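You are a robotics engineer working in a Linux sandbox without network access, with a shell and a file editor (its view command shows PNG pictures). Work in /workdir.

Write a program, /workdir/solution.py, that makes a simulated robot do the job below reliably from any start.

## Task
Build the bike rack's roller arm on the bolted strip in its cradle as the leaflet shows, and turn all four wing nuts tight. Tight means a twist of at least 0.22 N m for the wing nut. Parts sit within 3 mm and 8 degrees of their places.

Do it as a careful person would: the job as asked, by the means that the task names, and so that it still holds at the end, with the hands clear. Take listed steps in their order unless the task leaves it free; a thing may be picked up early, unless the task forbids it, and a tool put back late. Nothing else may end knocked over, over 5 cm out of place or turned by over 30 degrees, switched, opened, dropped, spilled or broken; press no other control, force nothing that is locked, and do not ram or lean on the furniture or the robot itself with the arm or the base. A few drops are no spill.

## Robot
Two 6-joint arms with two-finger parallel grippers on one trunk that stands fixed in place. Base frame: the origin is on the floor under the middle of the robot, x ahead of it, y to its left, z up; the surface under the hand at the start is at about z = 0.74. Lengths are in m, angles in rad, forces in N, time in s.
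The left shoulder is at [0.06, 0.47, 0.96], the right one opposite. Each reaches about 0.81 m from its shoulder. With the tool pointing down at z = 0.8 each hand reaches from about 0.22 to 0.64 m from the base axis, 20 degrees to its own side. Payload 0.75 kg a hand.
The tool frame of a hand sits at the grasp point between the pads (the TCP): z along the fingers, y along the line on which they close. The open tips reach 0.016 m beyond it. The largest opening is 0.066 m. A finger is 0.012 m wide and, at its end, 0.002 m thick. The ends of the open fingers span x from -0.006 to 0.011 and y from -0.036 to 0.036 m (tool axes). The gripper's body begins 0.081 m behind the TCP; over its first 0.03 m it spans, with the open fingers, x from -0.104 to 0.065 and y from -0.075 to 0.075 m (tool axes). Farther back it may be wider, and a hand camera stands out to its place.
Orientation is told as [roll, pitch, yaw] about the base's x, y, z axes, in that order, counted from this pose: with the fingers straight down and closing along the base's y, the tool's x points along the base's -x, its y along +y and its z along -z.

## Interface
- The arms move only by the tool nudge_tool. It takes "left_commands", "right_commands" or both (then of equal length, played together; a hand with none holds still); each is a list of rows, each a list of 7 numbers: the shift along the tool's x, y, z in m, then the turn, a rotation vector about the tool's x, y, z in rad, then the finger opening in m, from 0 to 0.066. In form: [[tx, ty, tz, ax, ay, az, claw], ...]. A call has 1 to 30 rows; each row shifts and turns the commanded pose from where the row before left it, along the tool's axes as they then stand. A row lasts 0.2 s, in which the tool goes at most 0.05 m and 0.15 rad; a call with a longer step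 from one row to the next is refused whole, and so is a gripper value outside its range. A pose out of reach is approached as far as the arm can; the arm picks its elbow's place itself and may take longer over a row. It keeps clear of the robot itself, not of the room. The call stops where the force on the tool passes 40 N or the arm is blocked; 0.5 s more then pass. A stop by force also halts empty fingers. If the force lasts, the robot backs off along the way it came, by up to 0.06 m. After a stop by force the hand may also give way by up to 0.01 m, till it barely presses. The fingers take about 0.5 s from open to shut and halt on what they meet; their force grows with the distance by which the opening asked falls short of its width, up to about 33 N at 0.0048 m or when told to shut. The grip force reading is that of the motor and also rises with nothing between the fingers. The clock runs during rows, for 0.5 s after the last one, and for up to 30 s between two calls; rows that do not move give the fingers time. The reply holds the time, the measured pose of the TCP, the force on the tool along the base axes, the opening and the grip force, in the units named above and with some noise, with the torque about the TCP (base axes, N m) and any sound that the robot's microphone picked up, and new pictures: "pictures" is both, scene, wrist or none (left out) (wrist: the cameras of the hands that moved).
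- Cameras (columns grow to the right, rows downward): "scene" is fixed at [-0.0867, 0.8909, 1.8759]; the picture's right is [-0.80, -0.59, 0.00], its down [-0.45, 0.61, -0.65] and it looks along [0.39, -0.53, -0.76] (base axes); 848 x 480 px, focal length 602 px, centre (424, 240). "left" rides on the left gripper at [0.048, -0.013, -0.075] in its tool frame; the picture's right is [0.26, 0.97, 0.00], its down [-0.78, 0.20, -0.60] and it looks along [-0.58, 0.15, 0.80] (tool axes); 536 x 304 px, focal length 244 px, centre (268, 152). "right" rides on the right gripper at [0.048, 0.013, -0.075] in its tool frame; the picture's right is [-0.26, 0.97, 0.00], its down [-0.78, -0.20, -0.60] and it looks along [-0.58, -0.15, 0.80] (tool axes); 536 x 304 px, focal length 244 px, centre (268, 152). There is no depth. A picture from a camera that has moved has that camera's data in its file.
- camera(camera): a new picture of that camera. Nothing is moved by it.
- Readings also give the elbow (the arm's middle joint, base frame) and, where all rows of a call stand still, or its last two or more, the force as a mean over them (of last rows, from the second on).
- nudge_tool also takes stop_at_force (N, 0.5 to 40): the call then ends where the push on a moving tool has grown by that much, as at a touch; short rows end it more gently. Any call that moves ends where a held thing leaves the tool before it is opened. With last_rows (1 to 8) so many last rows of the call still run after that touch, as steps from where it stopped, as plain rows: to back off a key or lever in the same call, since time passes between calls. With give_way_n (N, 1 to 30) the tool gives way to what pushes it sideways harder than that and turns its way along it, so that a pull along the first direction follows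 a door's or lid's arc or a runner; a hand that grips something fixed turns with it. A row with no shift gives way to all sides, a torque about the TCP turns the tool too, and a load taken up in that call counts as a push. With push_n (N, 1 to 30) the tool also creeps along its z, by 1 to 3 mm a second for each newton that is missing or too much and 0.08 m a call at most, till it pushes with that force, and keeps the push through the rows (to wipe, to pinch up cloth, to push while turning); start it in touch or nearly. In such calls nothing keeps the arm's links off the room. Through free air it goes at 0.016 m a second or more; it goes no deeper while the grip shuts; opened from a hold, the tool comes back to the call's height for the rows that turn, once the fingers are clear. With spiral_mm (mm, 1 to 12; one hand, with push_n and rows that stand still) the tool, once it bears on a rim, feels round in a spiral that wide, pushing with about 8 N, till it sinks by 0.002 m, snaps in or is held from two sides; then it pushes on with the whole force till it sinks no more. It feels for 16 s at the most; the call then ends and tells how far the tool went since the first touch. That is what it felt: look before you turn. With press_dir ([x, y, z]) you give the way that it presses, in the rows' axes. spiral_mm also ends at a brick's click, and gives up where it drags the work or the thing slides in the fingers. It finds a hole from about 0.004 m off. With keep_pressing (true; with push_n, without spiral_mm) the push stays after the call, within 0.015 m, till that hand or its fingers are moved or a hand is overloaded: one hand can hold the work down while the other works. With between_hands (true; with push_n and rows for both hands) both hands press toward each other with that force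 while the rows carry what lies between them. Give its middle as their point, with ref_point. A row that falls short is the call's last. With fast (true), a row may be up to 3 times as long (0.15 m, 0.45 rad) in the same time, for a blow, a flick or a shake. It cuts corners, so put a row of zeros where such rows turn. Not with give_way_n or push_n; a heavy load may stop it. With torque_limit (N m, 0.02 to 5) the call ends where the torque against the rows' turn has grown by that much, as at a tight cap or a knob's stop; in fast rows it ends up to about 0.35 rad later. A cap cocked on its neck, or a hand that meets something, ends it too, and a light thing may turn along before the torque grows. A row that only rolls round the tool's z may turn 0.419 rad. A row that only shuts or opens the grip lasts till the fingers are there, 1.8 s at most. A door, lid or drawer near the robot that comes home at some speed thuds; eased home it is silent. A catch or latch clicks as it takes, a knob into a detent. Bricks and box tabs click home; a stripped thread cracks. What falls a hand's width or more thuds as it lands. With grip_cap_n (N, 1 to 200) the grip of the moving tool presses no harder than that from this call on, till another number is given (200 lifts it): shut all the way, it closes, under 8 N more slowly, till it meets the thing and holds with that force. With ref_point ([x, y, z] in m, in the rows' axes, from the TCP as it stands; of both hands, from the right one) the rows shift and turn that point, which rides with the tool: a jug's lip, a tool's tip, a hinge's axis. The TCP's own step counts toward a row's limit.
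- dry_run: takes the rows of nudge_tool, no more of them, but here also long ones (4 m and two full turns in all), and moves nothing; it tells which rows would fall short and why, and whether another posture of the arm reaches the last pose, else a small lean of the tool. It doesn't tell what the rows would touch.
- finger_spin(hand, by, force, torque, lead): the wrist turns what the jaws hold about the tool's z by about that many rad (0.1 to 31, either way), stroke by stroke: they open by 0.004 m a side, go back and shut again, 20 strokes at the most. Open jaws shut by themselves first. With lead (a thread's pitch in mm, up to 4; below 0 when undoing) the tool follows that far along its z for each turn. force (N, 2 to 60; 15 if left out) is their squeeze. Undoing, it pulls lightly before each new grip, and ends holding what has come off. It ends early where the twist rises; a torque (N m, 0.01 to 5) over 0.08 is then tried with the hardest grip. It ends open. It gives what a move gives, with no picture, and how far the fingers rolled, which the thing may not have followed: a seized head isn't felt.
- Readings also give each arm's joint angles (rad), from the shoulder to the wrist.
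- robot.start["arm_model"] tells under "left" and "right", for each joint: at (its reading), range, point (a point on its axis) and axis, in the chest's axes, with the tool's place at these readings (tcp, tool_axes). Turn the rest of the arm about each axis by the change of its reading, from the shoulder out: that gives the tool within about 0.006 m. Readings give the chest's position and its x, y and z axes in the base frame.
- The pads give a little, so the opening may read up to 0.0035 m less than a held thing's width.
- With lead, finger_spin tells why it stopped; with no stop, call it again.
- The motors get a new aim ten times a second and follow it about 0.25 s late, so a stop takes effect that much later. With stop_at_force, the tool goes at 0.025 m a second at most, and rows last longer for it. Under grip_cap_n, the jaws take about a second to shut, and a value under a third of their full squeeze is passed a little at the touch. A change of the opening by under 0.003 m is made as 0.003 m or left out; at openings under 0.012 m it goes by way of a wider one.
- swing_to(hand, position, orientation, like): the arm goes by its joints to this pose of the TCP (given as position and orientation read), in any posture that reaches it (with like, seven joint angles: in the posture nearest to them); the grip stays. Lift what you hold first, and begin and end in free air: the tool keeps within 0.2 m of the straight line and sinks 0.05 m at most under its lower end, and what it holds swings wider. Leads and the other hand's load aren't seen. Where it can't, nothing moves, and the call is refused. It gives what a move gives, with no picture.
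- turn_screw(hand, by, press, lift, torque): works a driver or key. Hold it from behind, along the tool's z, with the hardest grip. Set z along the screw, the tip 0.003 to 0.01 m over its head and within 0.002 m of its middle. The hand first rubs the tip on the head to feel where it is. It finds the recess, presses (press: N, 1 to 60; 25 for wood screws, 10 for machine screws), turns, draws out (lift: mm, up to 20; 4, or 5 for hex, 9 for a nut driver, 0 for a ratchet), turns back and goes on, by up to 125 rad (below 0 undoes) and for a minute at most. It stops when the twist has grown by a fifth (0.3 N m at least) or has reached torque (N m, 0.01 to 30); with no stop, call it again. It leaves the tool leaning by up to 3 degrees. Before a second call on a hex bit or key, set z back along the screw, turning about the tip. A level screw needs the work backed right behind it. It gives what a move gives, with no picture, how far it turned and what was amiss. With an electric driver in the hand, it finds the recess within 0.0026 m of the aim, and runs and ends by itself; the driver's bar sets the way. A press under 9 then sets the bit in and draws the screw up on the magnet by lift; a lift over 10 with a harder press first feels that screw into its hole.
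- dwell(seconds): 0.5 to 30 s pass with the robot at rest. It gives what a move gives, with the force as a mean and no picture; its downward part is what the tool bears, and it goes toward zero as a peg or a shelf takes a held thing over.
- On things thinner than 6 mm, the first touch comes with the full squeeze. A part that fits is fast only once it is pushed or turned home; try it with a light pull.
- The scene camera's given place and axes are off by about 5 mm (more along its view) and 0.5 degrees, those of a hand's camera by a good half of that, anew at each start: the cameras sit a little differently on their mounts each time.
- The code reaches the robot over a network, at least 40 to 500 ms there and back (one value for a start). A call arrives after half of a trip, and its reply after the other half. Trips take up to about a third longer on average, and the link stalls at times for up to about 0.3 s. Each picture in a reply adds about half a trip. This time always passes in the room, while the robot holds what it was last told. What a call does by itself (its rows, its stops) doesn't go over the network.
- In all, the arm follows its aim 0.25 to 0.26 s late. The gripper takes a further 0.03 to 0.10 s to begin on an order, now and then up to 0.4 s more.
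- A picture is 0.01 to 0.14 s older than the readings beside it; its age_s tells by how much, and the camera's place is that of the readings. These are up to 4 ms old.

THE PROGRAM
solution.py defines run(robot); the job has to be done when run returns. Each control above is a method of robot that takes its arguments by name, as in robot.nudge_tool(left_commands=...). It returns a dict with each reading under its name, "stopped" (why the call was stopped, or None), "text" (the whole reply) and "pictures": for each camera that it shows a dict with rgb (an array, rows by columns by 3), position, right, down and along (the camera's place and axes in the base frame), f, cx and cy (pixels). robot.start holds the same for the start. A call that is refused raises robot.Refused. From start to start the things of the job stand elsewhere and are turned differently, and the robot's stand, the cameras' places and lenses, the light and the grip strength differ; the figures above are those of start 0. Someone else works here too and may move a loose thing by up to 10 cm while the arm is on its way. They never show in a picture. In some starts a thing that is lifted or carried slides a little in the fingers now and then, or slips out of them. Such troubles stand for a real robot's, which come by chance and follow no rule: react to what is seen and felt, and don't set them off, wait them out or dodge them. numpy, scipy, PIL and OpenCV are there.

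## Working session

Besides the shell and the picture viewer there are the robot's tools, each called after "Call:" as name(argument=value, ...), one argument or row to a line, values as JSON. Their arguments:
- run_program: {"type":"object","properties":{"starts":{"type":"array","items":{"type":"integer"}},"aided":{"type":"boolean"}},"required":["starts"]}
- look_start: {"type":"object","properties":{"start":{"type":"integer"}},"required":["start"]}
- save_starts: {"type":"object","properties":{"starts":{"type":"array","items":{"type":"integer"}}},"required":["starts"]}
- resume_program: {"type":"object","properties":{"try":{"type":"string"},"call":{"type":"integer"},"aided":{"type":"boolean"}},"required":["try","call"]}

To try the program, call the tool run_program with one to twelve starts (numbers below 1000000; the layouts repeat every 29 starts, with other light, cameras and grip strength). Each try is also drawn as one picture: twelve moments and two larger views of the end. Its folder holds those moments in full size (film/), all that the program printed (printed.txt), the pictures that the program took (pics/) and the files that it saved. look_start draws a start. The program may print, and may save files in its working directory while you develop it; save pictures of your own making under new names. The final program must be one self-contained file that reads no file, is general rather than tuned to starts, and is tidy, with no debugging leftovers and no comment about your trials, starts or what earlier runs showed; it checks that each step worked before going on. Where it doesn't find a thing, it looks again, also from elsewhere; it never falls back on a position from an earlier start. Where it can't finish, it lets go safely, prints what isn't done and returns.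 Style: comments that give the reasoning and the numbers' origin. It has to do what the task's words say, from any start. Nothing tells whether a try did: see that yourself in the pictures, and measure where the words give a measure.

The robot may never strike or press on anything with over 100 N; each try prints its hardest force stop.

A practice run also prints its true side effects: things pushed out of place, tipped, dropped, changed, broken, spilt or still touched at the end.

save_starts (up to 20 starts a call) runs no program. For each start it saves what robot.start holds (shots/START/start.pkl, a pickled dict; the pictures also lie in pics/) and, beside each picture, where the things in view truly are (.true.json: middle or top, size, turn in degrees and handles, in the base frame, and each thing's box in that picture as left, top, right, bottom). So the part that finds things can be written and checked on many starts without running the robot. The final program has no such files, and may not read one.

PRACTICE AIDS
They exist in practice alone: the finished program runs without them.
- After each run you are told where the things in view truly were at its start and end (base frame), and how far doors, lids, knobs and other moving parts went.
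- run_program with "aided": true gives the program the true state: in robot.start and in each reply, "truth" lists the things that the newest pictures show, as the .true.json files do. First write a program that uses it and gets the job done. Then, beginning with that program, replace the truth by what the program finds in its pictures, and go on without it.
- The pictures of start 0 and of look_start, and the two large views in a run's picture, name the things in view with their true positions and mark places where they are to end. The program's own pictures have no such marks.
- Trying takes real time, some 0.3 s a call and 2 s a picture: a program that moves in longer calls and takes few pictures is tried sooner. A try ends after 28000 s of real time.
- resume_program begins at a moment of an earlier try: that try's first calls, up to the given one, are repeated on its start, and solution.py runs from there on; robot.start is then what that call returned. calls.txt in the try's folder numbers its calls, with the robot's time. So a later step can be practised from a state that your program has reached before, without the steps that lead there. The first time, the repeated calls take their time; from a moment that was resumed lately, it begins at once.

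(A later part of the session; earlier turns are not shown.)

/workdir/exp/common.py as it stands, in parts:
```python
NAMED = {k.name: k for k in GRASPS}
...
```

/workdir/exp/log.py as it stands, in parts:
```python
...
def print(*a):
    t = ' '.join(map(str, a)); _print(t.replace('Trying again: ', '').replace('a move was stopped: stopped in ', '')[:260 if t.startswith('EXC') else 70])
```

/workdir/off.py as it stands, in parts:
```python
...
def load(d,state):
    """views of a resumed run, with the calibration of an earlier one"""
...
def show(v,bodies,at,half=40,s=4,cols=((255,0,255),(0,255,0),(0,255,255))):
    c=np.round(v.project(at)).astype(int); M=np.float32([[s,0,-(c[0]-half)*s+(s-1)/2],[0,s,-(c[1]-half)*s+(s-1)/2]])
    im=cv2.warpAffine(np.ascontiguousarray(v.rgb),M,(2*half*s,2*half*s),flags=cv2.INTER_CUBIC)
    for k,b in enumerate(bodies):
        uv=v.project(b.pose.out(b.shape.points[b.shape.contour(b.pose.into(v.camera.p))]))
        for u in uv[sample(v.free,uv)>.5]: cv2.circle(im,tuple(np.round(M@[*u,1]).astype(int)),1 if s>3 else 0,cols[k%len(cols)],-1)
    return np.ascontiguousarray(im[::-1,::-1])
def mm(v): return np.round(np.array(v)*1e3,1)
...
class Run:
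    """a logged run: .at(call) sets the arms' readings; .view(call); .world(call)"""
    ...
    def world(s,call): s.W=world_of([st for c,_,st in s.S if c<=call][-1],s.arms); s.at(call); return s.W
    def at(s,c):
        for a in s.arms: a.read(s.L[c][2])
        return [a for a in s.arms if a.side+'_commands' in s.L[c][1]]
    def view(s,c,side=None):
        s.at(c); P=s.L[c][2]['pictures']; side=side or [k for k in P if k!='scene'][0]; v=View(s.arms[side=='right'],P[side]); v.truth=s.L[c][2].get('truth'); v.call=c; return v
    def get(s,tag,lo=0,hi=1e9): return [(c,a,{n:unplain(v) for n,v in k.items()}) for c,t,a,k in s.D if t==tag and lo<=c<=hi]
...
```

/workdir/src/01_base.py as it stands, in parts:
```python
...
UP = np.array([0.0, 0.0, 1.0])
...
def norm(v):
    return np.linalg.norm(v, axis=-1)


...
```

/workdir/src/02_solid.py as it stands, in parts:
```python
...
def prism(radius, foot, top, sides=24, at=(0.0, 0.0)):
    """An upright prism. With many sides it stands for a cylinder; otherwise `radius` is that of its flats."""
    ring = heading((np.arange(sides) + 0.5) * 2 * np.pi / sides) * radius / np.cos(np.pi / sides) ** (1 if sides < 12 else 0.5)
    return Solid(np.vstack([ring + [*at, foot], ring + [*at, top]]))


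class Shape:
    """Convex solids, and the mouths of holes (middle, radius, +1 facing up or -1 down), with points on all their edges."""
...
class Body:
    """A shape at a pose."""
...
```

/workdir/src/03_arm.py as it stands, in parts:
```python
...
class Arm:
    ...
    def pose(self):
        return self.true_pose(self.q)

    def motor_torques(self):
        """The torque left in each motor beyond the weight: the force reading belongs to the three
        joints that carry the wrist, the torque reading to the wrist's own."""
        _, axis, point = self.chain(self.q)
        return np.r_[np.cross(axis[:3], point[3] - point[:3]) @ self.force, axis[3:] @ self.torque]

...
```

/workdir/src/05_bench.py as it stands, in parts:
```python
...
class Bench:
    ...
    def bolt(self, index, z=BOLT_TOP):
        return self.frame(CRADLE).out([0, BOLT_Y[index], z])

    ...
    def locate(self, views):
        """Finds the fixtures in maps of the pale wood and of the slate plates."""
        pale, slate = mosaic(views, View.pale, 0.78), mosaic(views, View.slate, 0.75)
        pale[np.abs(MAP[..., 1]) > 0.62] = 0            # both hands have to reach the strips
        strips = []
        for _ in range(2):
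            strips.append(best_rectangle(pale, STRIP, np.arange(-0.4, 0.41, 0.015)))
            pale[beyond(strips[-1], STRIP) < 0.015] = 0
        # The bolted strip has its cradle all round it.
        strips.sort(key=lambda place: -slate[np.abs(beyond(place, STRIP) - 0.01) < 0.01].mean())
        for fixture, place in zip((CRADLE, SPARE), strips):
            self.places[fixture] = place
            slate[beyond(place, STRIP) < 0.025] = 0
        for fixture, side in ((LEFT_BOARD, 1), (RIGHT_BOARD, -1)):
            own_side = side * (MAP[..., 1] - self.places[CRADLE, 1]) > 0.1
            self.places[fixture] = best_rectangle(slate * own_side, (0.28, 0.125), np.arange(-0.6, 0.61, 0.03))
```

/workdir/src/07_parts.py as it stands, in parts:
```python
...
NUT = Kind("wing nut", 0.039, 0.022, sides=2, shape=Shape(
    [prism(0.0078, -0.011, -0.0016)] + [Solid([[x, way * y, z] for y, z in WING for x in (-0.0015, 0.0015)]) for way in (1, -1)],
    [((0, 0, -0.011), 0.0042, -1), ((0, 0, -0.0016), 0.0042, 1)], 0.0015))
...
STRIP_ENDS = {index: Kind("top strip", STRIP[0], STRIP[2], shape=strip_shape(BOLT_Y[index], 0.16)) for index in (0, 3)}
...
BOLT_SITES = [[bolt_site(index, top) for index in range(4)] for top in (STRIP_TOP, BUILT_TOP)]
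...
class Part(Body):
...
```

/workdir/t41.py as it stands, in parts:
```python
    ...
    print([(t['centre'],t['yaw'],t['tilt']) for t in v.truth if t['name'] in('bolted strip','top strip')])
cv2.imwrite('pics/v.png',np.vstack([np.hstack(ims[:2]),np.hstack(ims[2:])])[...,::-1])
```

```bash
cd /workdir && python3 d.py 025_start3 state | cut -c1-700; python3 d.py 025_start3 nut,stroke,trouble,astride,seat,pressed,move,"at grasp" 430 760 | cut -c1-150 | head -70
```

```text
[(66, ('washer on bolt 1',)), (108, ('washer on bolt 4',)), (141, ('short spacer on bolt 3',)), (176, ('roller on bolt 1',)), (208, ('roller on bolt 4',)), (241, ('pulley on bolt 3',)), (273, ('washer on bolt 1',)), (311, ('washer on bolt 4',)), (340, ('short spacer on bolt 3',)), (377, ('long spacer on bolt 2',)), (424, ('top strip on the bolts',)), (470, ('wing nut tight on bolt 1',))]
461 pressed top strip depth=[10.6] off=[-2.1 -1.1 -0.1 -0.9 -0.2 -1.3] tilt=0.10 0.12
470 move wing nut 0 left cost=0.82 at=[0.522 0.468 0.757]t90 stop=None tool=[0.515 0.476 0.765]t127
476 move wing nut 0 left cost=1.17 at=[0.523 0.470 0.756]t90 stop=None tool=[0.516 0.480 0.768]t127
484 at grasp off=[1.5 -0.7 0.8] tool=[0.519 0.479 0.768]t125
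499 pressed wing nut depth=[6.3] off=[2.0 0.7 7.7] tilt=0.02
503 seat wing nut share=0.60 count=138 now=[0.4 -0.3 2.1][0 0 0]
508 nut 0 1 share=0.19 now=[3.9 2.5 0.1][10 2 -1] height=[6.1] turns=0.00
508 nut 0 1 share=0.35 now=[6.2 -3.2 0.0][-4 -2 45] height=[6.0] turns=0.00
509 nut 0 2 share=0.35 now=[0.5 -0.5 0.9][3 9 -3] height=[6.8] turns=0.00
509 nut 0 2 share=0.38 now=[1.3 -0.8 -0.6][7 -6 2] height=[5.5] turns=0.00
511 astride off=[-1.8 -0.5 -0.6] spin=0.28
512 stroke spin=0.28 2.80 torque=-0.11 stopped=stopped in row 7 (le
515 nut 0 1 share=0.28 now=[-0.9 -4.7 0.0][9 8 5] height=[5.0] turns=0.26
515 nut 0 1 share=0.48 now=[1.4 -8.4 0.0][11 2 -6] height=[5.0] turns=0.26
517 nut 0 2 share=0.33 now=[-0.9 0.9 3.0][-1 -0 -1] height=[8.0] turns=0.26
517 nut 0 2 share=0.33 now=[-1.0 0.9 3.1][-1 -0 -1] height=[8.1] turns=0.26
519 astride off=[0.4 -0.1 -0.3] spin=-1.14
520 stroke spin=-1.14 1.05 torque=0.03 stopped=stopped in row 6 (le
523 nut 0 1 share=0.16 now=[0.7 0.4 0.0][2 4 -8] height=[7.9] turns=0.46
523 nut 0 1 share=0.21 now=[9.0 2.9 0.0][7 -12 -59] height=[8.1] turns=0.46
523 trouble the wing nut is not to be seen on its bolt
528 seat wing nut share=0.19 count=115 now=[0.2 0.7 0.8][0 0 0]
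528 seat wing nut share=0.20 count=137 now=[0.8 -0.1 1.3][-0 0 0]
536 move wing nut 0 left cost=2.61 at=[0.408 0.443 0.757]t90 stop=[0.418 0.268 0.753]t26 tool=[0.403 0.434 0.768]t157
548 at grasp off=[-2.2 -0.6 -0.3] tool=[0.406 0.433 0.771]t156
563 move wing nut 0 left cost=0.00 at=[0.414 0.263 0.751]t0 stop=None tool=[0.409 0.261 0.762]t180
572 at grasp off=[-0.3 -1.2 -1.4] tool=[0.408 0.262 0.762]t180
588 pressed wing nut depth=[5.0] off=[1.7 -1.6 9.0] tilt=0.01
590 pressed wing nut depth=[4.9] off=[1.8 -1.4 9.1] tilt=0.01
601 pressed wing nut depth=[4.7] off=[0.7 -0.4 9.3] tilt=0.01
603 pressed wing nut depth=[4.8] off=[2.0 -0.9 9.2] tilt=0.02
613 pressed wing nut depth=[4.9] off=[0.2 -1.9 9.1] tilt=0.01
615 pressed wing nut depth=[4.7] off=[0.9 -2.3 9.3] tilt=0.03
627 pressed wing nut depth=[11.2] off=[-3.2 -1.5 2.8] tilt=0.01
631 seat wing nut share=0.49 count=131 now=[-2.2 -2.1 -1.2][0 0 0]
634 nut 0 1 share=0.53 now=[-3.9 -0.6 -0.1][0 -2 2] height=[4.9] turns=0.00
636 nut 0 2 share=0.42 now=[-0.1 0.2 0.3][-2 0 -1] height=[5.2] turns=0.00
636 nut 0 2 share=0.42 now=[0.3 -0.2 -1.0][0 1 0] height=[3.9] turns=0.00
638 astride off=[0.0 -0.1 -0.9] spin=-2.11
639 stroke spin=-2.11 -0.45 torque=-0.02 stopped=stopped in row 7 (le
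677 nut 0 1 share=0.21 now=[-3.3 1.1 0.0][1 -2 -2] height=[3.8] turns=0.12
677 nut 0 1 share=0.21 now=[7.0 6.3 -0.0][2 -2 -14] height=[3.7] turns=0.12
677 trouble the wing nut is not to be seen on its bolt
682 seat wing nut share=0.22 count=129 now=[0.6 0.4 1.7][0 0 0]
682 seat wing nut share=0.16 count=136 now=[-0.9 1.2 -2.6][0 0 0]
690 move wing nut 0 right cost=3.15 at=[0.353 -0.437 0.748]t90 stop=[0.361 -0.184 0.748]t90 tool=[0.355 -0.445 0.758]t180
699 at grasp off=[-0.3 -0.2 0.3] tool=[0.354 -0.445 0.758]t180
714 move wing nut 0 left cost=3.22 at=[0.441 0.200 0.748]t90 stop=[0.361 0.166 0.751]t100 tool=[0.436 0.207 0.759]t166
725 at grasp off=[2.4 2.6 -3.8] tool=[0.437 0.203 0.759]t167
726 trouble the fingers met something on their way to a wing nut
727 move wing nut 0 right cost=3.39 at=[0.652 -0.367 0.748]t90 stop=[0.361 -0.084 0.754]t90 tool=[0.653 -0.360 0.759]t160
737 at grasp off=[-1.5 -1.0 1.7] tool=[0.651 -0.360 0.759]t157
752 move wing nut 0 left cost=4.22 at=[0.441 0.196 0.748]t90 stop=[0.361 0.166 0.751]t100 tool=[0.436 0.203 0.759]t166
```

```bash
cd /workdir && cat > t45.py <<'E'
# t45.py RUN idx calls...  : crops round a bolt's top, with truth
from off import *
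import sys
R=Run(sys.argv[1]); i=int(sys.argv[2]); ims=[]
for c in map(int,sys.argv[3:]):
    W=R.world(c); v=R.view(c); b=W.bolt(i).p
    n=R.get('nut',c,c)+R.get('seat',c,c)
    im=show(v,[Part(NUT,k['now']) for _,_,k in n[-1:]],b,half=65,s=2); cv2.putText(im,str(c),(4,14),0,.5,(255,255,255),1); ims.append(im)
    print(c,[(t['name'][:4],t['centre'],t['yaw'],t['tilt']) for t in v.truth or [] if (t['name']=='wing nut' and norm((t['centre']-b)[:2])<.06) or t['name'] in('bolted strip',)])
while len(ims)%4: ims.append(0*ims[0])
cv2.imwrite('pics/v.png',np.vstack([np.hstack(ims[k:k+4]) for k in range(0,len(ims),4)])[...,::-1])
E
python3 t45.py 025_start3 0 499 503 508 509 515 517 523 588 627 631 634 677
```

```text
499 [('wing', [0.521, 0.271, 0.888], 97.0, 1), ('bolt', [0.52, 0.03, 0.824], -90.0, 1)]
503 [('wing', [0.52, 0.271, 0.887], 97.0, 0), ('bolt', [0.52, 0.03, 0.823], -90.0, 0)]
508 [('wing', [0.516, 0.273, 0.906], -132.0, 37), ('bolt', [0.519, 0.031, 0.823], -90.0, 0)]
509 [('wing', [0.516, 0.273, 0.906], -132.0, 37), ('bolt', [0.519, 0.031, 0.823], -90.0, 0)]
515 [('wing', [0.52, 0.263, 0.906], -139.0, 8), ('bolt', [0.52, 0.031, 0.823], -90.0, 0)]
517 [('wing', [0.521, 0.254, 0.909], -43.0, 7), ('bolt', [0.52, 0.031, 0.823], -90.0, 0)]
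523 [('bolt', [0.521, 0.031, 0.823], -90.0, 0)]
588 [('wing', [0.522, 0.255, 0.887], 96.0, 1), ('bolt', [0.521, 0.031, 0.823], -90.0, 0)]
627 [('wing', [0.518, 0.256, 0.881], 96.0, 1), ('bolt', [0.521, 0.031, 0.823], -90.0, 0)]
631 [('wing', [0.518, 0.256, 0.879], 97.0, 0), ('bolt', [0.521, 0.031, 0.823], -90.0, 0)]
634 [('wing', [0.518, 0.256, 0.879], 97.0, 0), ('bolt', [0.521, 0.031, 0.823], -90.0, 0)]
677 [('wing', [0.516, 0.289, 0.879], -36.0, 0), ('bolt', [0.523, 0.029, 0.823], -91.0, 0)]
```

View /workdir/pics/v.png

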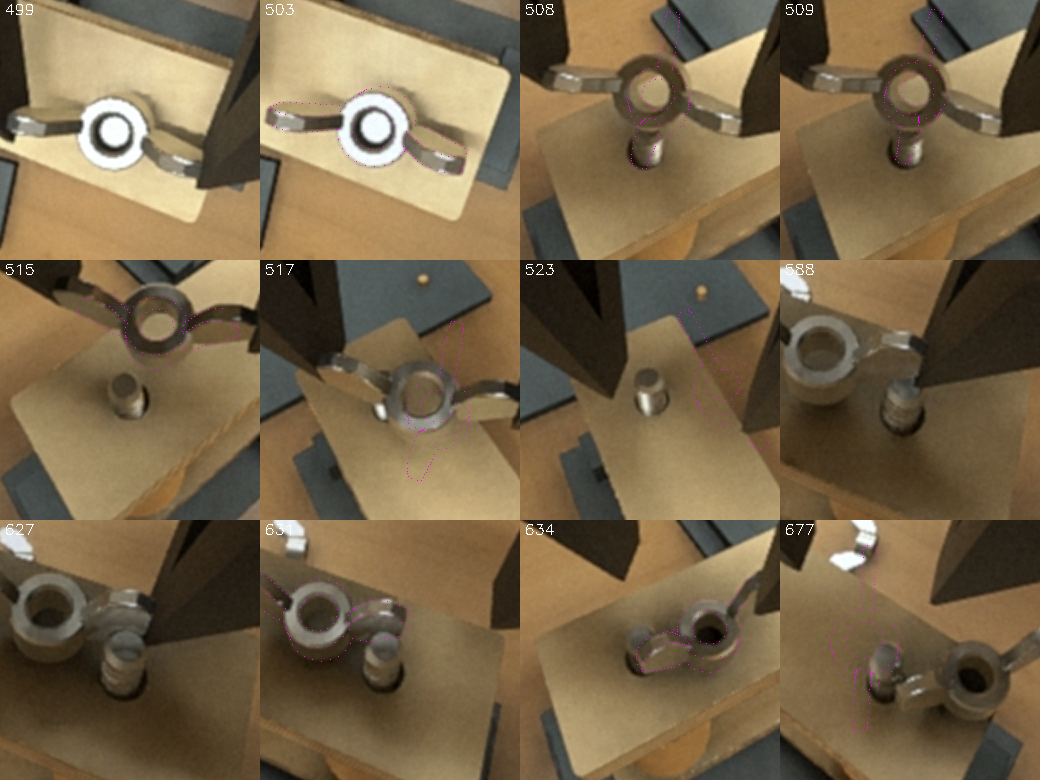

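```bash
cd /workdir && python3 d.py 025_start4 state | cut -c1-700; python3 d.py 025_start4 pressed,trouble,move,bolt,held,before 130 215 | cut -c1-150 | head -60
```

```text
[(64, ('washer on bolt 1',)), (127, ('washer on bolt 4',)), (158, ('short spacer on bolt 3',)), (378, ('roller on bolt 1',)), (412, ('roller on bolt 4',)), (453, ('pulley on bolt 3',)), (503, ('washer on bolt 1',)), (549, ('washer on bolt 4',)), (575, ('short spacer on bolt 3',)), (605, ('long spacer on bolt 2',)), (639, ('top strip on the bolts',))]
141 held washer share=0.66 count=35 now=[-0.5 -0.1 0.8][-0 -3 0]
141 bolt 3 share=0.74 count=156 now=[-0.0 0.6 -0.5][-0 0 -0]
145 held washer share=0.67 count=35 now=[-0.2 -0.1 0.1][-0 0 0]
145 bolt 3 share=0.76 count=160 now=[0.3 -0.5 -0.1][0 -0 -0]
147 before off=[-1.2 -0.4 6.7]
149 held washer share=0.49 count=31 now=[0.6 -0.1 -1.8][-0 6 0]
149 pressed washer depth=[7.1] off=[-0.5 0.1 -1.6] tilt=0.10
158 move short spacer 2 left cost=0.21 at=[0.580 0.456 0.760]t23 stop=None tool=[0.580 0.459 0.768]t178
175 held short spacer share=0.66 count=40 now=[0.1 0.0 2.1][0 0 0]
175 bolt 2 share=0.60 count=160 now=[0.7 -1.0 0.1][-0 -0 -1]
181 held short spacer share=0.69 count=41 now=[0.1 -0.0 0.0][-0 0 -0]
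181 bolt 2 share=0.62 count=160 now=[0.1 0.4 -0.1][-0 0 -0]
182 before off=[-0.6 0.2 18.8]
184 held short spacer share=0.63 count=40 now=[0.0 0.1 -0.3][0 -2 0]
184 pressed short spacer depth=[-0.1] off=[3.0 -2.4 17.1] tilt=0.02
187 held short spacer share=0.65 count=41 now=[-0.4 0.0 0.1][-0 -1 0]
187 bolt 2 share=0.46 count=160 now=[-0.5 -0.3 0.4][-0 -0 0]
192 held short spacer share=0.65 count=40 now=[0.1 -0.0 -0.1][-0 -0 0]
192 bolt 2 share=0.69 count=138 now=[0.1 0.3 -0.1][-0 0 0]
193 before off=[-0.5 -0.2 20.2]
195 held short spacer share=0.66 count=39 now=[0.0 -0.0 -0.1][-0 -0 0]
195 pressed short spacer depth=[0.2] off=[2.2 0.7 16.8] tilt=0.02
198 held short spacer share=0.65 count=41 now=[-0.1 0.0 0.1][0 -0 0]
198 bolt 2 share=0.43 count=160 now=[-0.9 -0.1 -0.4][0 -0 -0]
203 held short spacer share=0.68 count=40 now=[0.1 -0.0 -0.1][-0 -0 0]
203 bolt 2 share=0.65 count=144 now=[0.5 -0.3 0.2][-0 0 0]
205 before off=[-2.1 0.3 16.7]
207 held short spacer share=0.68 count=40 now=[0.1 -0.0 -0.1][0 0 -0]
207 pressed short spacer depth=[-0.1] off=[2.7 -0.6 17.1] tilt=0.02
210 held short spacer share=0.62 count=41 now=[-0.2 0.0 0.1][0 -0 0]
210 bolt 2 share=0.56 count=160 now=[-1.3 0.3 0.1][0 -1 -0]
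215 held short spacer share=0.72 count=40 now=[0.1 -0.0 -0.1][-0 0 -0]
215 bolt 2 share=0.58 count=129 now=[0.4 -0.0 -0.1][-0 0 0]
```

```bash
cd /workdir && python3 d.py 025_start4 pressed,trouble,move,before 60 900 | cut -c1-120 | head -90; cat > t46.py <<'E'
from off import *
import sys
R=Run(sys.argv[1]); lo,hi,i=map(int,sys.argv[2:5]); W=R.world(lo); b=W.bolt(i).p
for c in range(lo,hi+1):
    for a in R.at(c):
        rows=np.array(R.L[c][1][a.side+'_commands']); 
        print(c,a.side[0],mm(a.pose.p-b),'q',a.q.round(3),'T',a.motor_torques().round(2),len(rows),'cmd',mm(a.reading.R@rows[:,:3].sum(0)),(R.L[c][2]['stopped'] or '')[:30])
E
python3 t46.py 025_start4 176 195 2
```

```text
64 move washer 0 left cost=0.00 at=[0.452 0.493 0.760]t0 stop=None tool=[0.450 0.491 0.770]t180
85 before off=[1.5 0.4 8.4]
87 pressed washer depth=[5.9] off=[-0.1 -3.2 -0.4] tilt=0.35
96 before off=[1.2 0.5 9.4]
98 pressed washer depth=[3.8] off=[-0.5 -1.0 1.7] tilt=0.01
100 pressed washer depth=[14.0] off=[-1.8 -6.1 -8.5] tilt=0.57
112 before off=[-0.4 -1.2 7.6]
114 pressed washer depth=[9.0] off=[0.5 -0.7 -3.5] tilt=0.08
127 move washer 3 right cost=0.02 at=[0.464 -0.285 0.760]t0 stop=None tool=[0.464 -0.283 0.771]t172
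147 before off=[-1.2 -0.4 6.7]
149 pressed washer depth=[7.1] off=[-0.5 0.1 -1.6] tilt=0.10
158 move short spacer 2 left cost=0.21 at=[0.580 0.456 0.760]t23 stop=None tool=[0.580 0.459 0.768]t178
182 before off=[-0.6 0.2 18.8]
184 pressed short spacer depth=[-0.1] off=[3.0 -2.4 17.1] tilt=0.02
193 before off=[-0.5 -0.2 20.2]
195 pressed short spacer depth=[0.2] off=[2.2 0.7 16.8] tilt=0.02
205 before off=[-2.1 0.3 16.7]
207 pressed short spacer depth=[-0.1] off=[2.7 -0.6 17.1] tilt=0.02
216 before off=[0.1 0.1 19.1]
218 pressed short spacer depth=[-0.4] off=[3.4 -0.9 17.4] tilt=0.03
226 before off=[-1.4 -3.0 19.1]
228 pressed short spacer depth=[0.3] off=[0.5 -2.3 16.7] tilt=0.03
236 before off=[-1.1 -0.8 21.3]
238 pressed short spacer depth=[-0.1] off=[1.4 -1.2 17.1] tilt=0.03
239 trouble the short spacer does not go onto its bolt
252 move short spacer 2 left cost=0.79 at=[0.406 0.230 0.754]t0 stop=None tool=[0.407 0.230 0.762]t165
272 before off=[0.4 3.2 21.3]
274 pressed short spacer depth=[3.9] off=[3.2 -5.8 13.1] tilt=0.20
283 before off=[-0.2 -0.1 18.6]
285 pressed short spacer depth=[1.2] off=[1.0 -1.3 15.8] tilt=0.05
295 before off=[0.3 0.2 20.5]
297 pressed short spacer depth=[-2.0] off=[2.1 1.5 19.0] tilt=0.02
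307 before off=[0.8 0.5 19.9]
309 pressed short spacer depth=[-1.7] off=[2.5 -0.4 18.7] tilt=0.03
318 before off=[0.3 0.5 19.8]
320 pressed short spacer depth=[0.1] off=[2.4 -1.0 16.9] tilt=0.05
330 before off=[0.3 1.5 18.1]
332 pressed short spacer depth=[-1.4] off=[1.9 1.5 18.4] tilt=0.04
333 trouble the short spacer does not go onto its bolt
345 move short spacer 2 right cost=0.73 at=[0.517 -0.198 0.763]t0 stop=None tool=[0.520 -0.204 0.767]t142
367 before off=[-1.4 0.4 17.3]
369 pressed short spacer depth=[14.7] off=[-2.1 -0.8 2.3] tilt=0.01
378 move roller 0 left cost=0.00 at=[0.420 0.390 0.769]t0 stop=None tool=[0.418 0.388 0.787]t180
400 before off=[-0.3 -1.6 36.4]
402 pressed roller depth=[12.6] off=[-0.8 -0.2 20.4] tilt=0.01
412 move roller 3 right cost=0.08 at=[0.379 -0.188 0.778]t0 stop=None tool=[0.379 -0.185 0.796]t165
431 before off=[-1.4 0.5 36.4]
433 pressed roller depth=[0.1] off=[2.2 1.4 32.9] tilt=0.09
441 before off=[0.4 -0.7 36.8]
443 pressed roller depth=[13.3] off=[-1.0 0.7 19.7] tilt=0.01
453 move pulley 2 right cost=0.88 at=[0.363 -0.252 0.755]t0 stop=None tool=[0.367 -0.244 0.763]t142
467 trouble the fingers met something on their way to a pulley
468 move pulley 2 right cost=1.88 at=[0.362 -0.252 0.755]t0 stop=None tool=[0.367 -0.245 0.763]t142
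493 before off=[2.0 -1.0 12.9]
495 pressed pulley depth=[15.0] off=[-1.3 0.3 -5.0] tilt=0.04
503 move washer 0 left cost=0.00 at=[0.452 0.559 0.760]t0 stop=None tool=[0.450 0.556 0.770]t180
526 before off=[0.8 1.0 7.9]
528 pressed washer depth=[13.2] off=[-3.0 -2.5 -7.7] tilt=0.48
538 before off=[1.5 -0.2 9.8]
540 pressed washer depth=[12.3] off=[-0.6 1.6 -6.8] tilt=0.04
549 move washer 3 right cost=0.02 at=[0.467 -0.219 0.760]t0 stop=None tool=[0.467 -0.223 0.770]t172
567 before off=[-1.6 -0.7 9.6]
569 pressed washer depth=[7.9] off=[0.2 -0.3 -2.4] tilt=0.06
575 move short spacer 2 left cost=1.31 at=[0.405 0.222 0.754]t0 stop=None tool=[0.405 0.227 0.761]t165
596 before off=[-1.8 -1.6 19.5]
598 pressed short spacer depth=[12.4] off=[-0.0 0.5 4.6] tilt=0.01
605 move long spacer 1 left cost=0.02 at=[0.527 0.566 0.784]t0 stop=None tool=[0.527 0.570 0.807]t172
627 before off=[-1.9 -2.0 42.4]
629 pressed long spacer depth=[11.4] off=[0.4 0.9 27.1] tilt=0.01
671 before off=[-0.3 4.0 10.9] [-0.8 -4.3 12.4]
674 pressed top strip depth=[-0.2] off=[4.2 2.3 8.1 3.4 -4.0 10.7] tilt=0.05 0.13
684 before off=[0.8 3.5 15.0] [1.1 -3.0 13.6]
687 pressed top strip depth=[-1.3] off=[1.8 2.6 7.1 3.0 -2.8 11.8] tilt=0.07 0.05
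698 before off=[-1.1 2.9 13.3] [0.4 -4.0 11.4]
701 pressed top strip depth=[0.1] off=[0.4 1.9 7.1 2.1 -3.9 10.4] tilt=0.07 0.04
712 before off=[-0.9 3.1 11.4] [-0.2 -3.7 13.5]
715 pressed top strip depth=[-1.3] off=[1.3 3.1 7.1 3.0 -2.3 11.8] tilt=0.05 0.04
725 before off=[-1.2 1.6 15.0] [0.4 -4.0 14.4]
728 pressed top strip depth=[-2.7] off=[1.7 2.7 7.4 3.5 -2.8 13.2] tilt=0.05 0.03
739 before off=[-0.0 2.7 13.0] [0.3 -3.1 12.3]
742 pressed top strip depth=[-2.2] off=[0.6 2.9 7.8 2.3 -2.5 12.7] tilt=0.03 0.02
743 trouble the top strip does not go onto its bolt
746 trouble a move was stopped: stopped in row 7 (left hand): the force on the tool passed its limit at 40 N (the readin
747 trouble a move was stopped: stopped in row 5 (left hand): the force on the tool passed its limit at 40 N (the readin
748 trouble a move was stopped: stopped in row 4 (left hand): the force on the tool passed its limit at 40 N (the readin
749 trouble a move was stopped: stopped in row 4 (left hand): the force on the tool passed its limit at 40 N (the readin
176 l [-4.   0.2 39.2] q [-0.826  0.805  0.834  0.269  1.214  2.278] T [-0.    2.55 -0.66  0.08  0.24  0.04] 3 cmd [14.1 26.2 16.8] 
177 l [-4.1 -1.7 35. ] q [-0.826  0.808  0.842  0.261  1.198  2.285] T [-0.46 -0.82 -0.69  0.05  0.04  0.01] 1 cmd [ -1.   -0.1 -20.2] 
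178 l [-3.2 -1.1 35.1] q [-0.826  0.806  0.847  0.269  1.192  2.282] T [ 0.11 -1.13 -1.07 -0.1   0.23 -0.02] 1 cmd [-0.6 -0.2 -3.1] 
179 l [-3.1 -0.1 33.6] q [-0.825  0.807  0.85   0.27   1.192  2.272] T [ 0.7  -1.65 -1.18 -0.06  0.18 -0.  ] 1 cmd [-1.   0.  -3.4] 
180 l [-4.3 -0.  30. ] q [-0.827  0.807  0.861  0.272  1.185  2.269] T [-0.17 -1.51 -1.26 -0.03  0.22 -0.01] 1 cmd [-1.  -0.8 -1.8] 
181 l [-4.4 -0.  29.7] q [-0.827  0.807  0.861  0.273  1.185  2.269] T [ 0.14 -0.98 -0.96 -0.01  0.27 -0.03] 1 cmd [0. 0. 0.] 
182 l [-4.6 -0.3 25.5] q [-0.827  0.814  0.862  0.269  1.182  2.274] T [ 0.14 -1.76 -0.36  0.02  0.24 -0.01] 1 cmd [ 1.7 -1.1 -1.3] 
183 l [-1.2 -2.7 23.4] q [-0.827  0.818  0.864  0.278  1.157  2.268] T [-0.05 -5.98 -4.03  0.06  0.44  0.02] 8 cmd [  0.3   0.1 -14.2] 
184 l [-1.1 -2.8 23.4] q [-0.827  0.819  0.863  0.278  1.157  2.268] T [-0.1  -5.61 -3.77  0.08  0.39  0.03] 1 cmd [0. 0. 0.] 
185 l [-3.2 -3.4 58.5] q [-0.827  0.785  0.81   0.261  1.226  2.289] T [-0.04  3.21  1.58  0.07 -0.24 -0.  ] 5 cmd [ 2.9 -2.1 69. ] 
186 l [-31.5 -18.3  44.8] q [-0.892  0.751  0.923  0.312  1.168  2.201] T [-0.66  3.4  -0.3  -0.04  0.21 -0.06] 1 cmd [-27.9 -11.  -21.2] 
187 l [-30.4 -16.7  45. ] q [-0.889  0.749  0.926  0.313  1.168  2.202] T [-0.3   2.73 -0.66 -0.07  0.27 -0.02] 1 cmd [0. 0. 0.] 
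188 l [-5.8  1.3 41.2] q [-0.84   0.758  0.929  0.324  1.135  2.225] T [-0.31 -1.74  0.51 -0.07  0.25 -0.04] 3 cmd [ 26.4  16.4 -17.2] 
189 l [-4.6 -0.7 35.5] q [-0.84   0.768  0.93   0.324  1.12   2.228] T [-0.16 -1.43  0.85  0.03  0.25 -0.01] 1 cmd [ 0.9 -2.2 -5.8] 
190 l [-3.2 -2.8 33.8] q [-0.84   0.772  0.93   0.325  1.107  2.225] T [ 0.15 -0.91 -0.19  0.07 -0.07  0.04] 1 cmd [-0.8  1.1 -6. ] 
191 l [-4.7 -1.1 31.5] q [-0.84   0.773  0.932  0.321  1.115  2.23 ] T [-0.25  1.85 -0.7   0.08  0.04  0.04] 1 cmd [-1.   1.8 11.2] 
192 l [-5.2 -0.5 29.5] q [-0.839  0.774  0.937  0.32   1.113  2.231] T [-0.33  1.87 -0.83 -0.06  0.24 -0.05] 1 cmd [0. 0. 0.] 
193 l [-4.9 -0.7 26.8] q [-0.839  0.773  0.948  0.323  1.098  2.219] T [-0.77  1.66 -1.08 -0.11  0.24 -0.06] 1 cmd [ 0.9  0.  -0.9] 
194 l [-2.4  0.3 23.3] q [-0.838  0.764  0.984  0.343  1.052  2.202] T [-0.24 -4.87 -3.42  0.02  0.35  0.03] 8 cmd [ -2.6  -0.3 -27.2] 
195 l [-2.4  0.3 23.2] q [-0.838  0.763  0.987  0.345  1.05   2.2  ] T [-0.42 -4.58 -3.28  0.02  0.32  0.  ] 1 cmd [0. 0. 0.] 
```

```bash
cd /workdir && python3 d.py 025_start4 held,bolt,"strip end","strip plan",closed 639 690 | cut -c1-170; cat > t47.py <<'E'
# t47.py RUN calls... : held part + bolt site overlays
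from off import *
import sys
R=Run(sys.argv[1]); ims=[]; half=int(sys.argv[2]); s=int(sys.argv[3])
for c in map(int,sys.argv[4:]):
    W=R.world(c); v=R.view(c); B=[]; at=v.tool.p
    for _,a,k in R.get('bolt',c,c)[-1:]: B.append(Body(BOLT_SITES[W.strip_on][a[0]],k['now'])); at=k['now'].p
    for _,a,k in R.get('held',c,c)[-1:]:
        kind=NAMED.get(a[0]) or STRIP_ENDS[0 if v.arm.sign>0 else 3]; B.append(Part(kind,v.tool@k['now'])); at=(at+B[-1].pose.p)/2
    im=show(v,B,at,half=half,s=s); cv2.putText(im,str(c),(4,14),0,.5,(255,255,255),1); ims.append(im)
n=max(1,1100//ims[0].shape[1])
while len(ims)%n: ims.append(0*ims[0])
cv2.imwrite('pics/v.png',np.vstack([np.hstack(ims[k:k+n]) for k in range(0,len(ims),n)])[...,::-1])
E
python3 d.py 025_start4 bolt 660 672 | cut -c1-10
```

```text
639 strip plan cost=1.93 now=[-5.0 0.0 0.0][0 0 -3] turned=[-27.00 -90.00 0.00 0.00] [-20.60 -90.00 30.00 -5.00]
642 strip end share=0.84 count=98 now=[-0.5 4.8 -1.9][0 0 -0]
648 closed width=[37.5] off=[0.2 -1.7 0.3]
652 strip end share=0.65 count=57 now=[7.9 -1.1 -1.3][0 0 0]
658 closed width=[38.4] off=[1.5 1.1 0.6]
662 held top strip share=0.66 count=89 now=[0.7 -1.6 0.7][-1 1 -0]
662 bolt 0 share=0.66 count=38 now=[-0.2 0.2 0.1][0 -0 0]
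663 held top strip share=0.57 count=43 now=[-1.3 1.0 -1.4][-0 0 -0]
663 bolt 3 share=0.46 count=59 now=[-0.7 2.4 -0.0][0 0 0]
668 held top strip share=0.78 count=88 now=[0.0 -0.1 -0.0][-1 0 0]
668 bolt 0 share=0.00 count=0 now=[0.0 0.0 0.0][0 0 0]
669 held top strip share=0.62 count=43 now=[-0.3 -0.1 0.7][-1 -0 -0]
669 bolt 3 share=0.00 count=0 now=[0.0 0.0 0.0][0 0 0]
673 held top strip share=0.82 count=90 now=[-1.7 0.1 -0.1][-1 0 0]
674 held top strip share=0.68 count=41 now=[0.2 0.2 -0.7][-6 -0 -3]
677 held top strip share=0.65 count=88 now=[1.6 0.2 0.3][1 0 0]
677 bolt 0 share=0.67 count=47 now=[-0.2 0.1 0.3][0 -0 0]
678 held top strip share=0.59 count=43 now=[0.1 0.1 -0.3][-3 -0 -2]
678 bolt 3 share=0.47 count=51 now=[-0.7 -1.1 -0.1][0 -0 -0]
682 held top strip share=0.73 count=89 now=[-0.1 0.3 0.8][1 0 0]
682 bolt 0 share=0.00 count=0 now=[0.0 0.0 0.0][0 0 0]
683 held top strip share=0.74 count=43 now=[0.5 0.4 -0.8][-1 0 -1]
683 bolt 3 share=0.96 count=13 now=[-0.3 -0.0 0.0][0 0 0]
686 held top strip share=0.78 count=90 now=[-1.4 0.3 0.8][-4 -0 0]
687 held top strip share=0.75 count=41 now=[-0.1 -0.1 0.5][-1 -0 -0]
690 held top strip share=0.75 count=90 now=[1.2 0.1 -0.1][2 1 0]
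690 bolt 0 share=0.64 count=48 now=[0.2 0.4 0.1][0 -0 0]
662 bolt 0
663 bolt 3
668 bolt 0
669 bolt 3
```

```bash
cd /workdir && python3 t47.py 025_start4 135 2 662 663 673 674; python3 - <<'E'
import pickle
L=pickle.load(open('/workdir/runs/025_start4/log.pkl','rb'))
for c in (642,652,662,668,673): print(c,[(t['name'],t['centre'],t['yaw'],t['tilt']) for t in L[c][2]['truth'] if 'strip' in t['name']])
E
```

```text
642 [('top strip', [0.623, 0.107, 0.768], -87.0, 0), ('bolted strip', [0.522, 0.13, 0.823], -90.0, 0)]
652 [('top strip', [0.621, 0.104, 0.77], -90.0, 1)]
662 [('top strip', [0.481, 0.132, 0.908], -90.0, 2)]
668 [('top strip', [0.523, 0.134, 0.898], -90.0, 1)]
673 [('top strip', [0.525, 0.134, 0.891], -90.0, 2)]
```

View /workdir/pics/v.png

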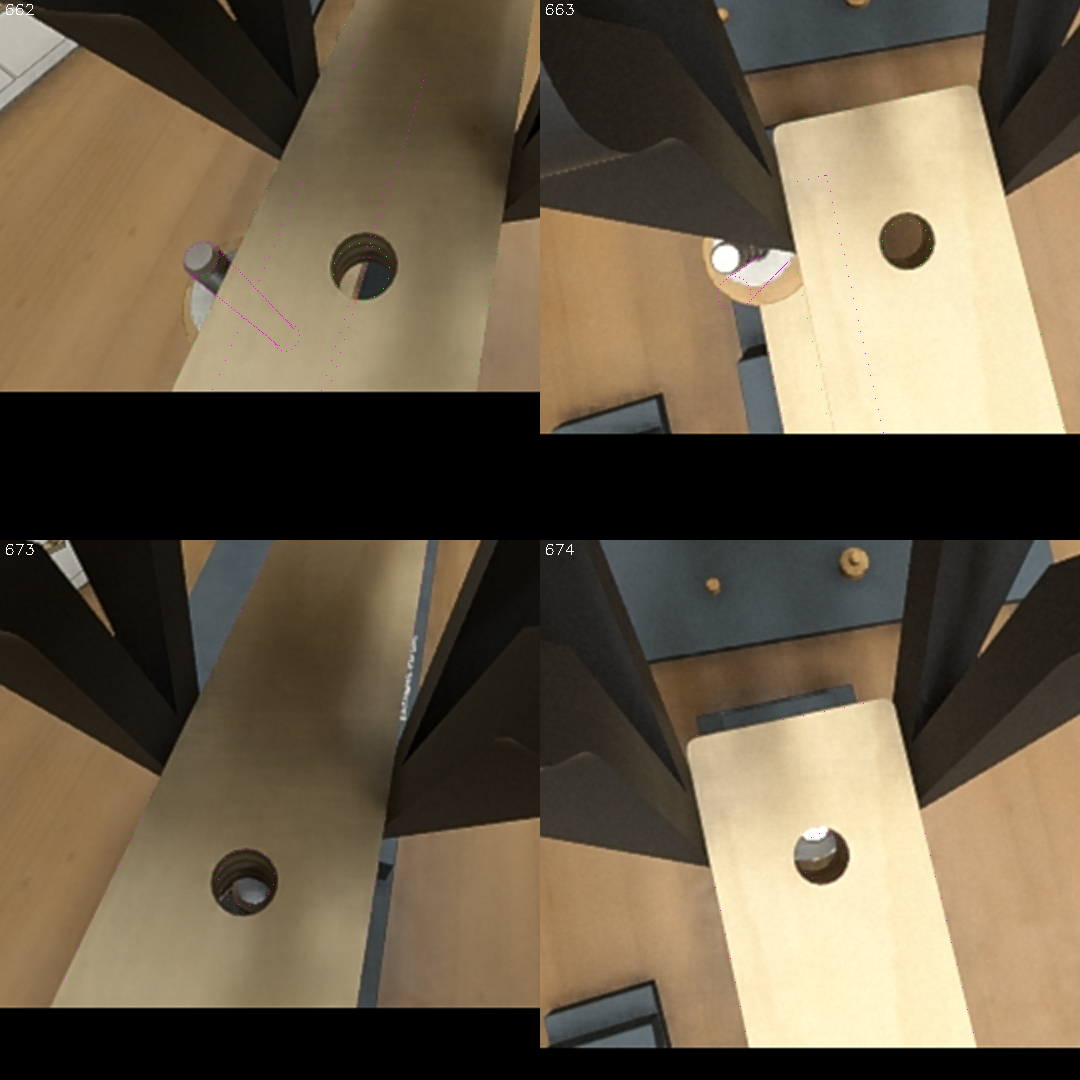

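```bash
cd /workdir && cat > t48.py <<'E'
from off import *
import sys
ims=[]
for run,calls in (('025_start4',(662,175,141,79)),('025_start2',None),('025_start6',None),('025_start3',None)):
    R=Run(run); B=R.get('bolt'); 
    B=[b for b in B if b[2]['share']>.6 and b[2]['count']>30]
    if calls: B=[b for b in B if b[0] in calls]
    else: B=B[::max(1,len(B)//6)][:6]
    for c,a,k in B:
        W=R.world(c); v=R.view(c)
        ring=Shape([prism(.00385,-.02,0)],[((0,0,0),.0027,1)],.001)
        im=show(v,[],k['now'].p-.002*UP,half=18,s=5); im2=show(v,[Body(ring,k['now'])],k['now'].p-.002*UP,half=18,s=5)
        ims.append(im2 if len(ims)%2 else im)
ims=ims[:18]
while len(ims)%6: ims.append(0*ims[0])
cv2.imwrite('pics/v.png',np.vstack([np.hstack(ims[k:k+6]) for k in range(0,len(ims),6)])[...,::-1])
E
python3 t48.py
```

```text
(no output)
```

View /workdir/pics/v.png

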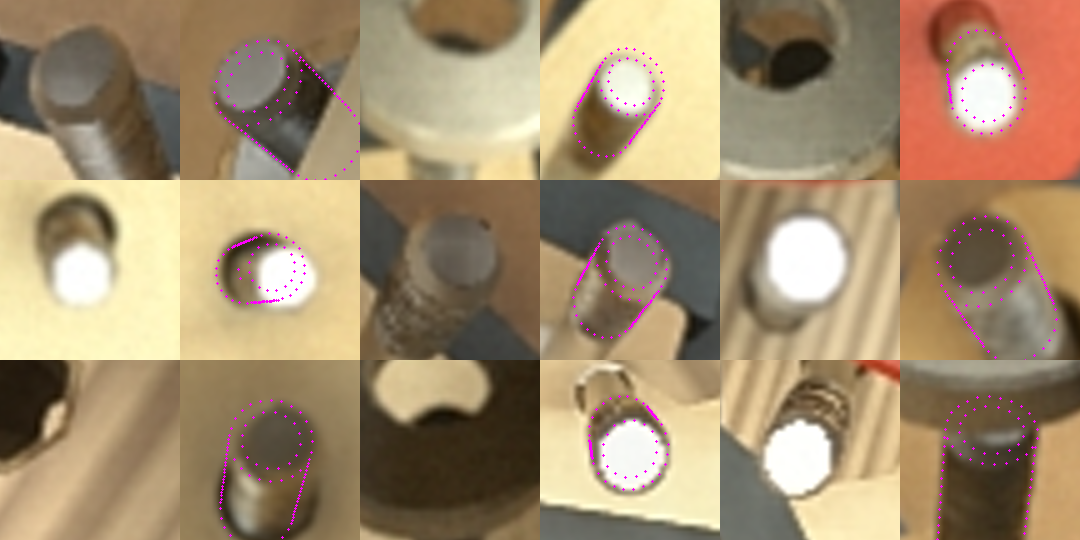

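```bash
cd /workdir && python3 t47.py 025_start4 60 3 175 181 184 192 280 594; python3 - <<'E'
import pickle
L=pickle.load(open('/workdir/runs/025_start4/log.pkl','rb'))
for c in (175,181,184,192,195,203,207,280,285,297,594,598):
    if L[c][2].get('pictures'): print(c,[(t['name'][:5],t['centre'],t['yaw'],t['tilt']) for t in L[c][2]['truth'] if 'bolted' in t['name'] or ('short' in t['name'] and t['centre'][2]>.85)])
E
```

```text
175 [('short', [0.507, 0.028, 0.916], -158.0, 0), ('bolte', [0.521, 0.131, 0.823], -90.0, 0)]
181 [('short', [0.521, 0.055, 0.903], -158.0, 0), ('bolte', [0.521, 0.131, 0.823], -90.0, 0)]
184 [('short', [0.524, 0.052, 0.897], -158.0, 1), ('bolte', [0.522, 0.131, 0.824], -90.0, 1)]
192 [('short', [0.52, 0.054, 0.904], -158.0, 1), ('bolte', [0.521, 0.131, 0.823], -90.0, 0)]
195 [('short', [0.523, 0.055, 0.898], -158.0, 3), ('bolte', [0.523, 0.131, 0.824], -90.0, 1)]
203 [('short', [0.52, 0.054, 0.905], -158.0, 2), ('bolte', [0.521, 0.131, 0.823], -90.0, 0)]
207 [('short', [0.523, 0.053, 0.898], -158.0, 3), ('bolte', [0.523, 0.131, 0.824], -90.0, 2)]
285 [('short', [0.521, 0.05, 0.897], -30.0, 0), ('bolte', [0.522, 0.13, 0.824], -90.0, 1)]
297 [('short', [0.523, 0.052, 0.897], -30.0, 1), ('bolte', [0.522, 0.13, 0.824], -90.0, 1)]
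598 [('short', [0.523, 0.06, 0.885], -46.0, 1), ('bolte', [0.522, 0.13, 0.823], -90.0, 0)]Traceback (most recent call last):
  File "/workdir/t47.py", line 6, in <module>
    W=R.world(c); v=R.view(c); B=[]; at=v.tool.p
                    ~~~~~~^^^
  File "/workdir/off.py", line 83, in view
    s.at(c); P=s.L[c][2]['pictures']; side=side or [k for k in P if k!='scene'][0]; v=View(s.arms[side=='right'],P[side]); v.truth=s.L[c][2].get('truth'); v.call=c; return v
                                                   ~~~~~~~~~~~~~~~~~~~~~~~~~~~~^^^
IndexError: list index out of range
```

View /workdir/pics/v.png

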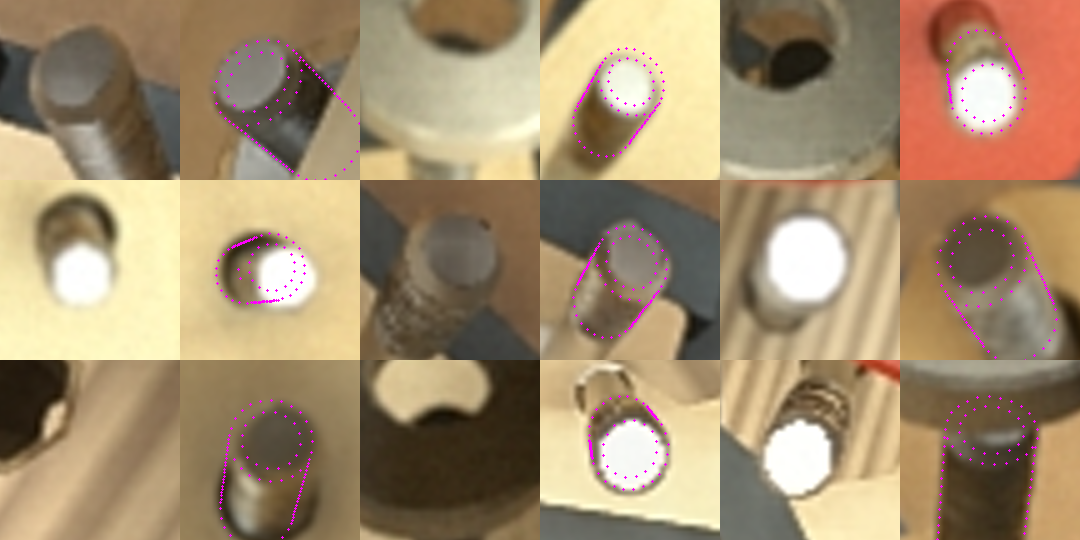

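```bash
cd /workdir && python3 t47.py 025_start4 90 2 175 181 184 187 192 141; python3 - <<'E'
from off import *
R=Run('025_start4')
for c,a,k in R.get('bolt')[:14]+R.get('bolt')[-60::6]: print(c,a,round(k['share'],2),mm(k['was'].p),mm(k['now'].p))
print(R.arms[0].error,R.arms[1].error)
E
```

```text
79 [0] 0.45 [513.5 371.6 880. ] [513.  370.3 879.4]
83 [0] 0.27 [513.  370.3 879.4] [512.9 370.7 879.3]
90 [0] 0.5 [513.  370.3 879.4] [513.2 369.5 878.8]
94 [0] 0.29 [513.2 369.5 878.8] [511.4 369.9 878.8]
105 [0] 0.63 [513.2 369.5 878.8] [511.6 372.2 878. ]
110 [0] 0.4 [511.6 372.2 878. ] [511.8 372.1 878. ]
127 [0] 0.72 [513.5 371.6 880. ] [517.3 377.7 878.8]
141 [3] 0.74 [ 517.9 -111.4  880. ] [ 517.8 -110.7  879.5]
145 [3] 0.76 [ 517.8 -110.7  879.5] [ 518.1 -111.2  879.4]
175 [2] 0.6 [516.3  60.1 880. ] [517.   59.2 880.1]
181 [2] 0.62 [517.   59.2 880.1] [517.1  59.5 880. ]
187 [2] 0.46 [517.1  59.5 880. ] [516.6  59.3 880.4]
192 [2] 0.69 [516.6  59.3 880.4] [516.7  59.5 880.4]
198 [2] 0.43 [516.7  59.5 880.4] [515.8  59.4 880. ]
235 [2] 0.56 [515.2  58.9 880.4] [515.4  58.9 880.4]
293 [2] 0.64 [517.1  57.  878.3] [516.5  57.  878.2]
328 [2] 0.49 [515.9  54.9 878.9] [516.2  55.3 878.9]
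430 [3] 0.72 [ 518.9 -109.5  879.7] [ 518.1 -109.5  879.7]
524 [0] 0.48 [514.  369.8 879.6] [514.6 369.9 879.6]
567 [3] 0.91 [ 517.6 -111.5  879.8] [ 517.9 -111.5  879.8]
662 [0] 0.66 [516.1 377.1 880. ] [515.9 377.2 880.1]
682 [0] 0.0 [515.7 377.3 880.4] [515.7 377.3 880.4]
704 [0] 0.62 [515.9 377.7 880.5] [515.7 377.8 880.7]
724 [0] 0.0 [515.2 377.9 880.9] [515.2 377.9 880.9]
[-0.0014 -0.0048  0.0095  0.0311  0.0225 -0.0322  0.0027  0.0044  0.0276  0.0052  0.0002  0.0004  0.0006  0.0019  0.0064 -0.0004 -0.0019 -0.0004  0.0007] [ 0.0371 -0.0045  0.0005 -0.0898 -0.0037 -0.0349  0.0043 -0.0006 -0.0293 -0.0354 -0.0002 -0.0004 -0.0015  0.0031  0.0029 -0.0036  0.0007  0.0007 -0.0004]
```

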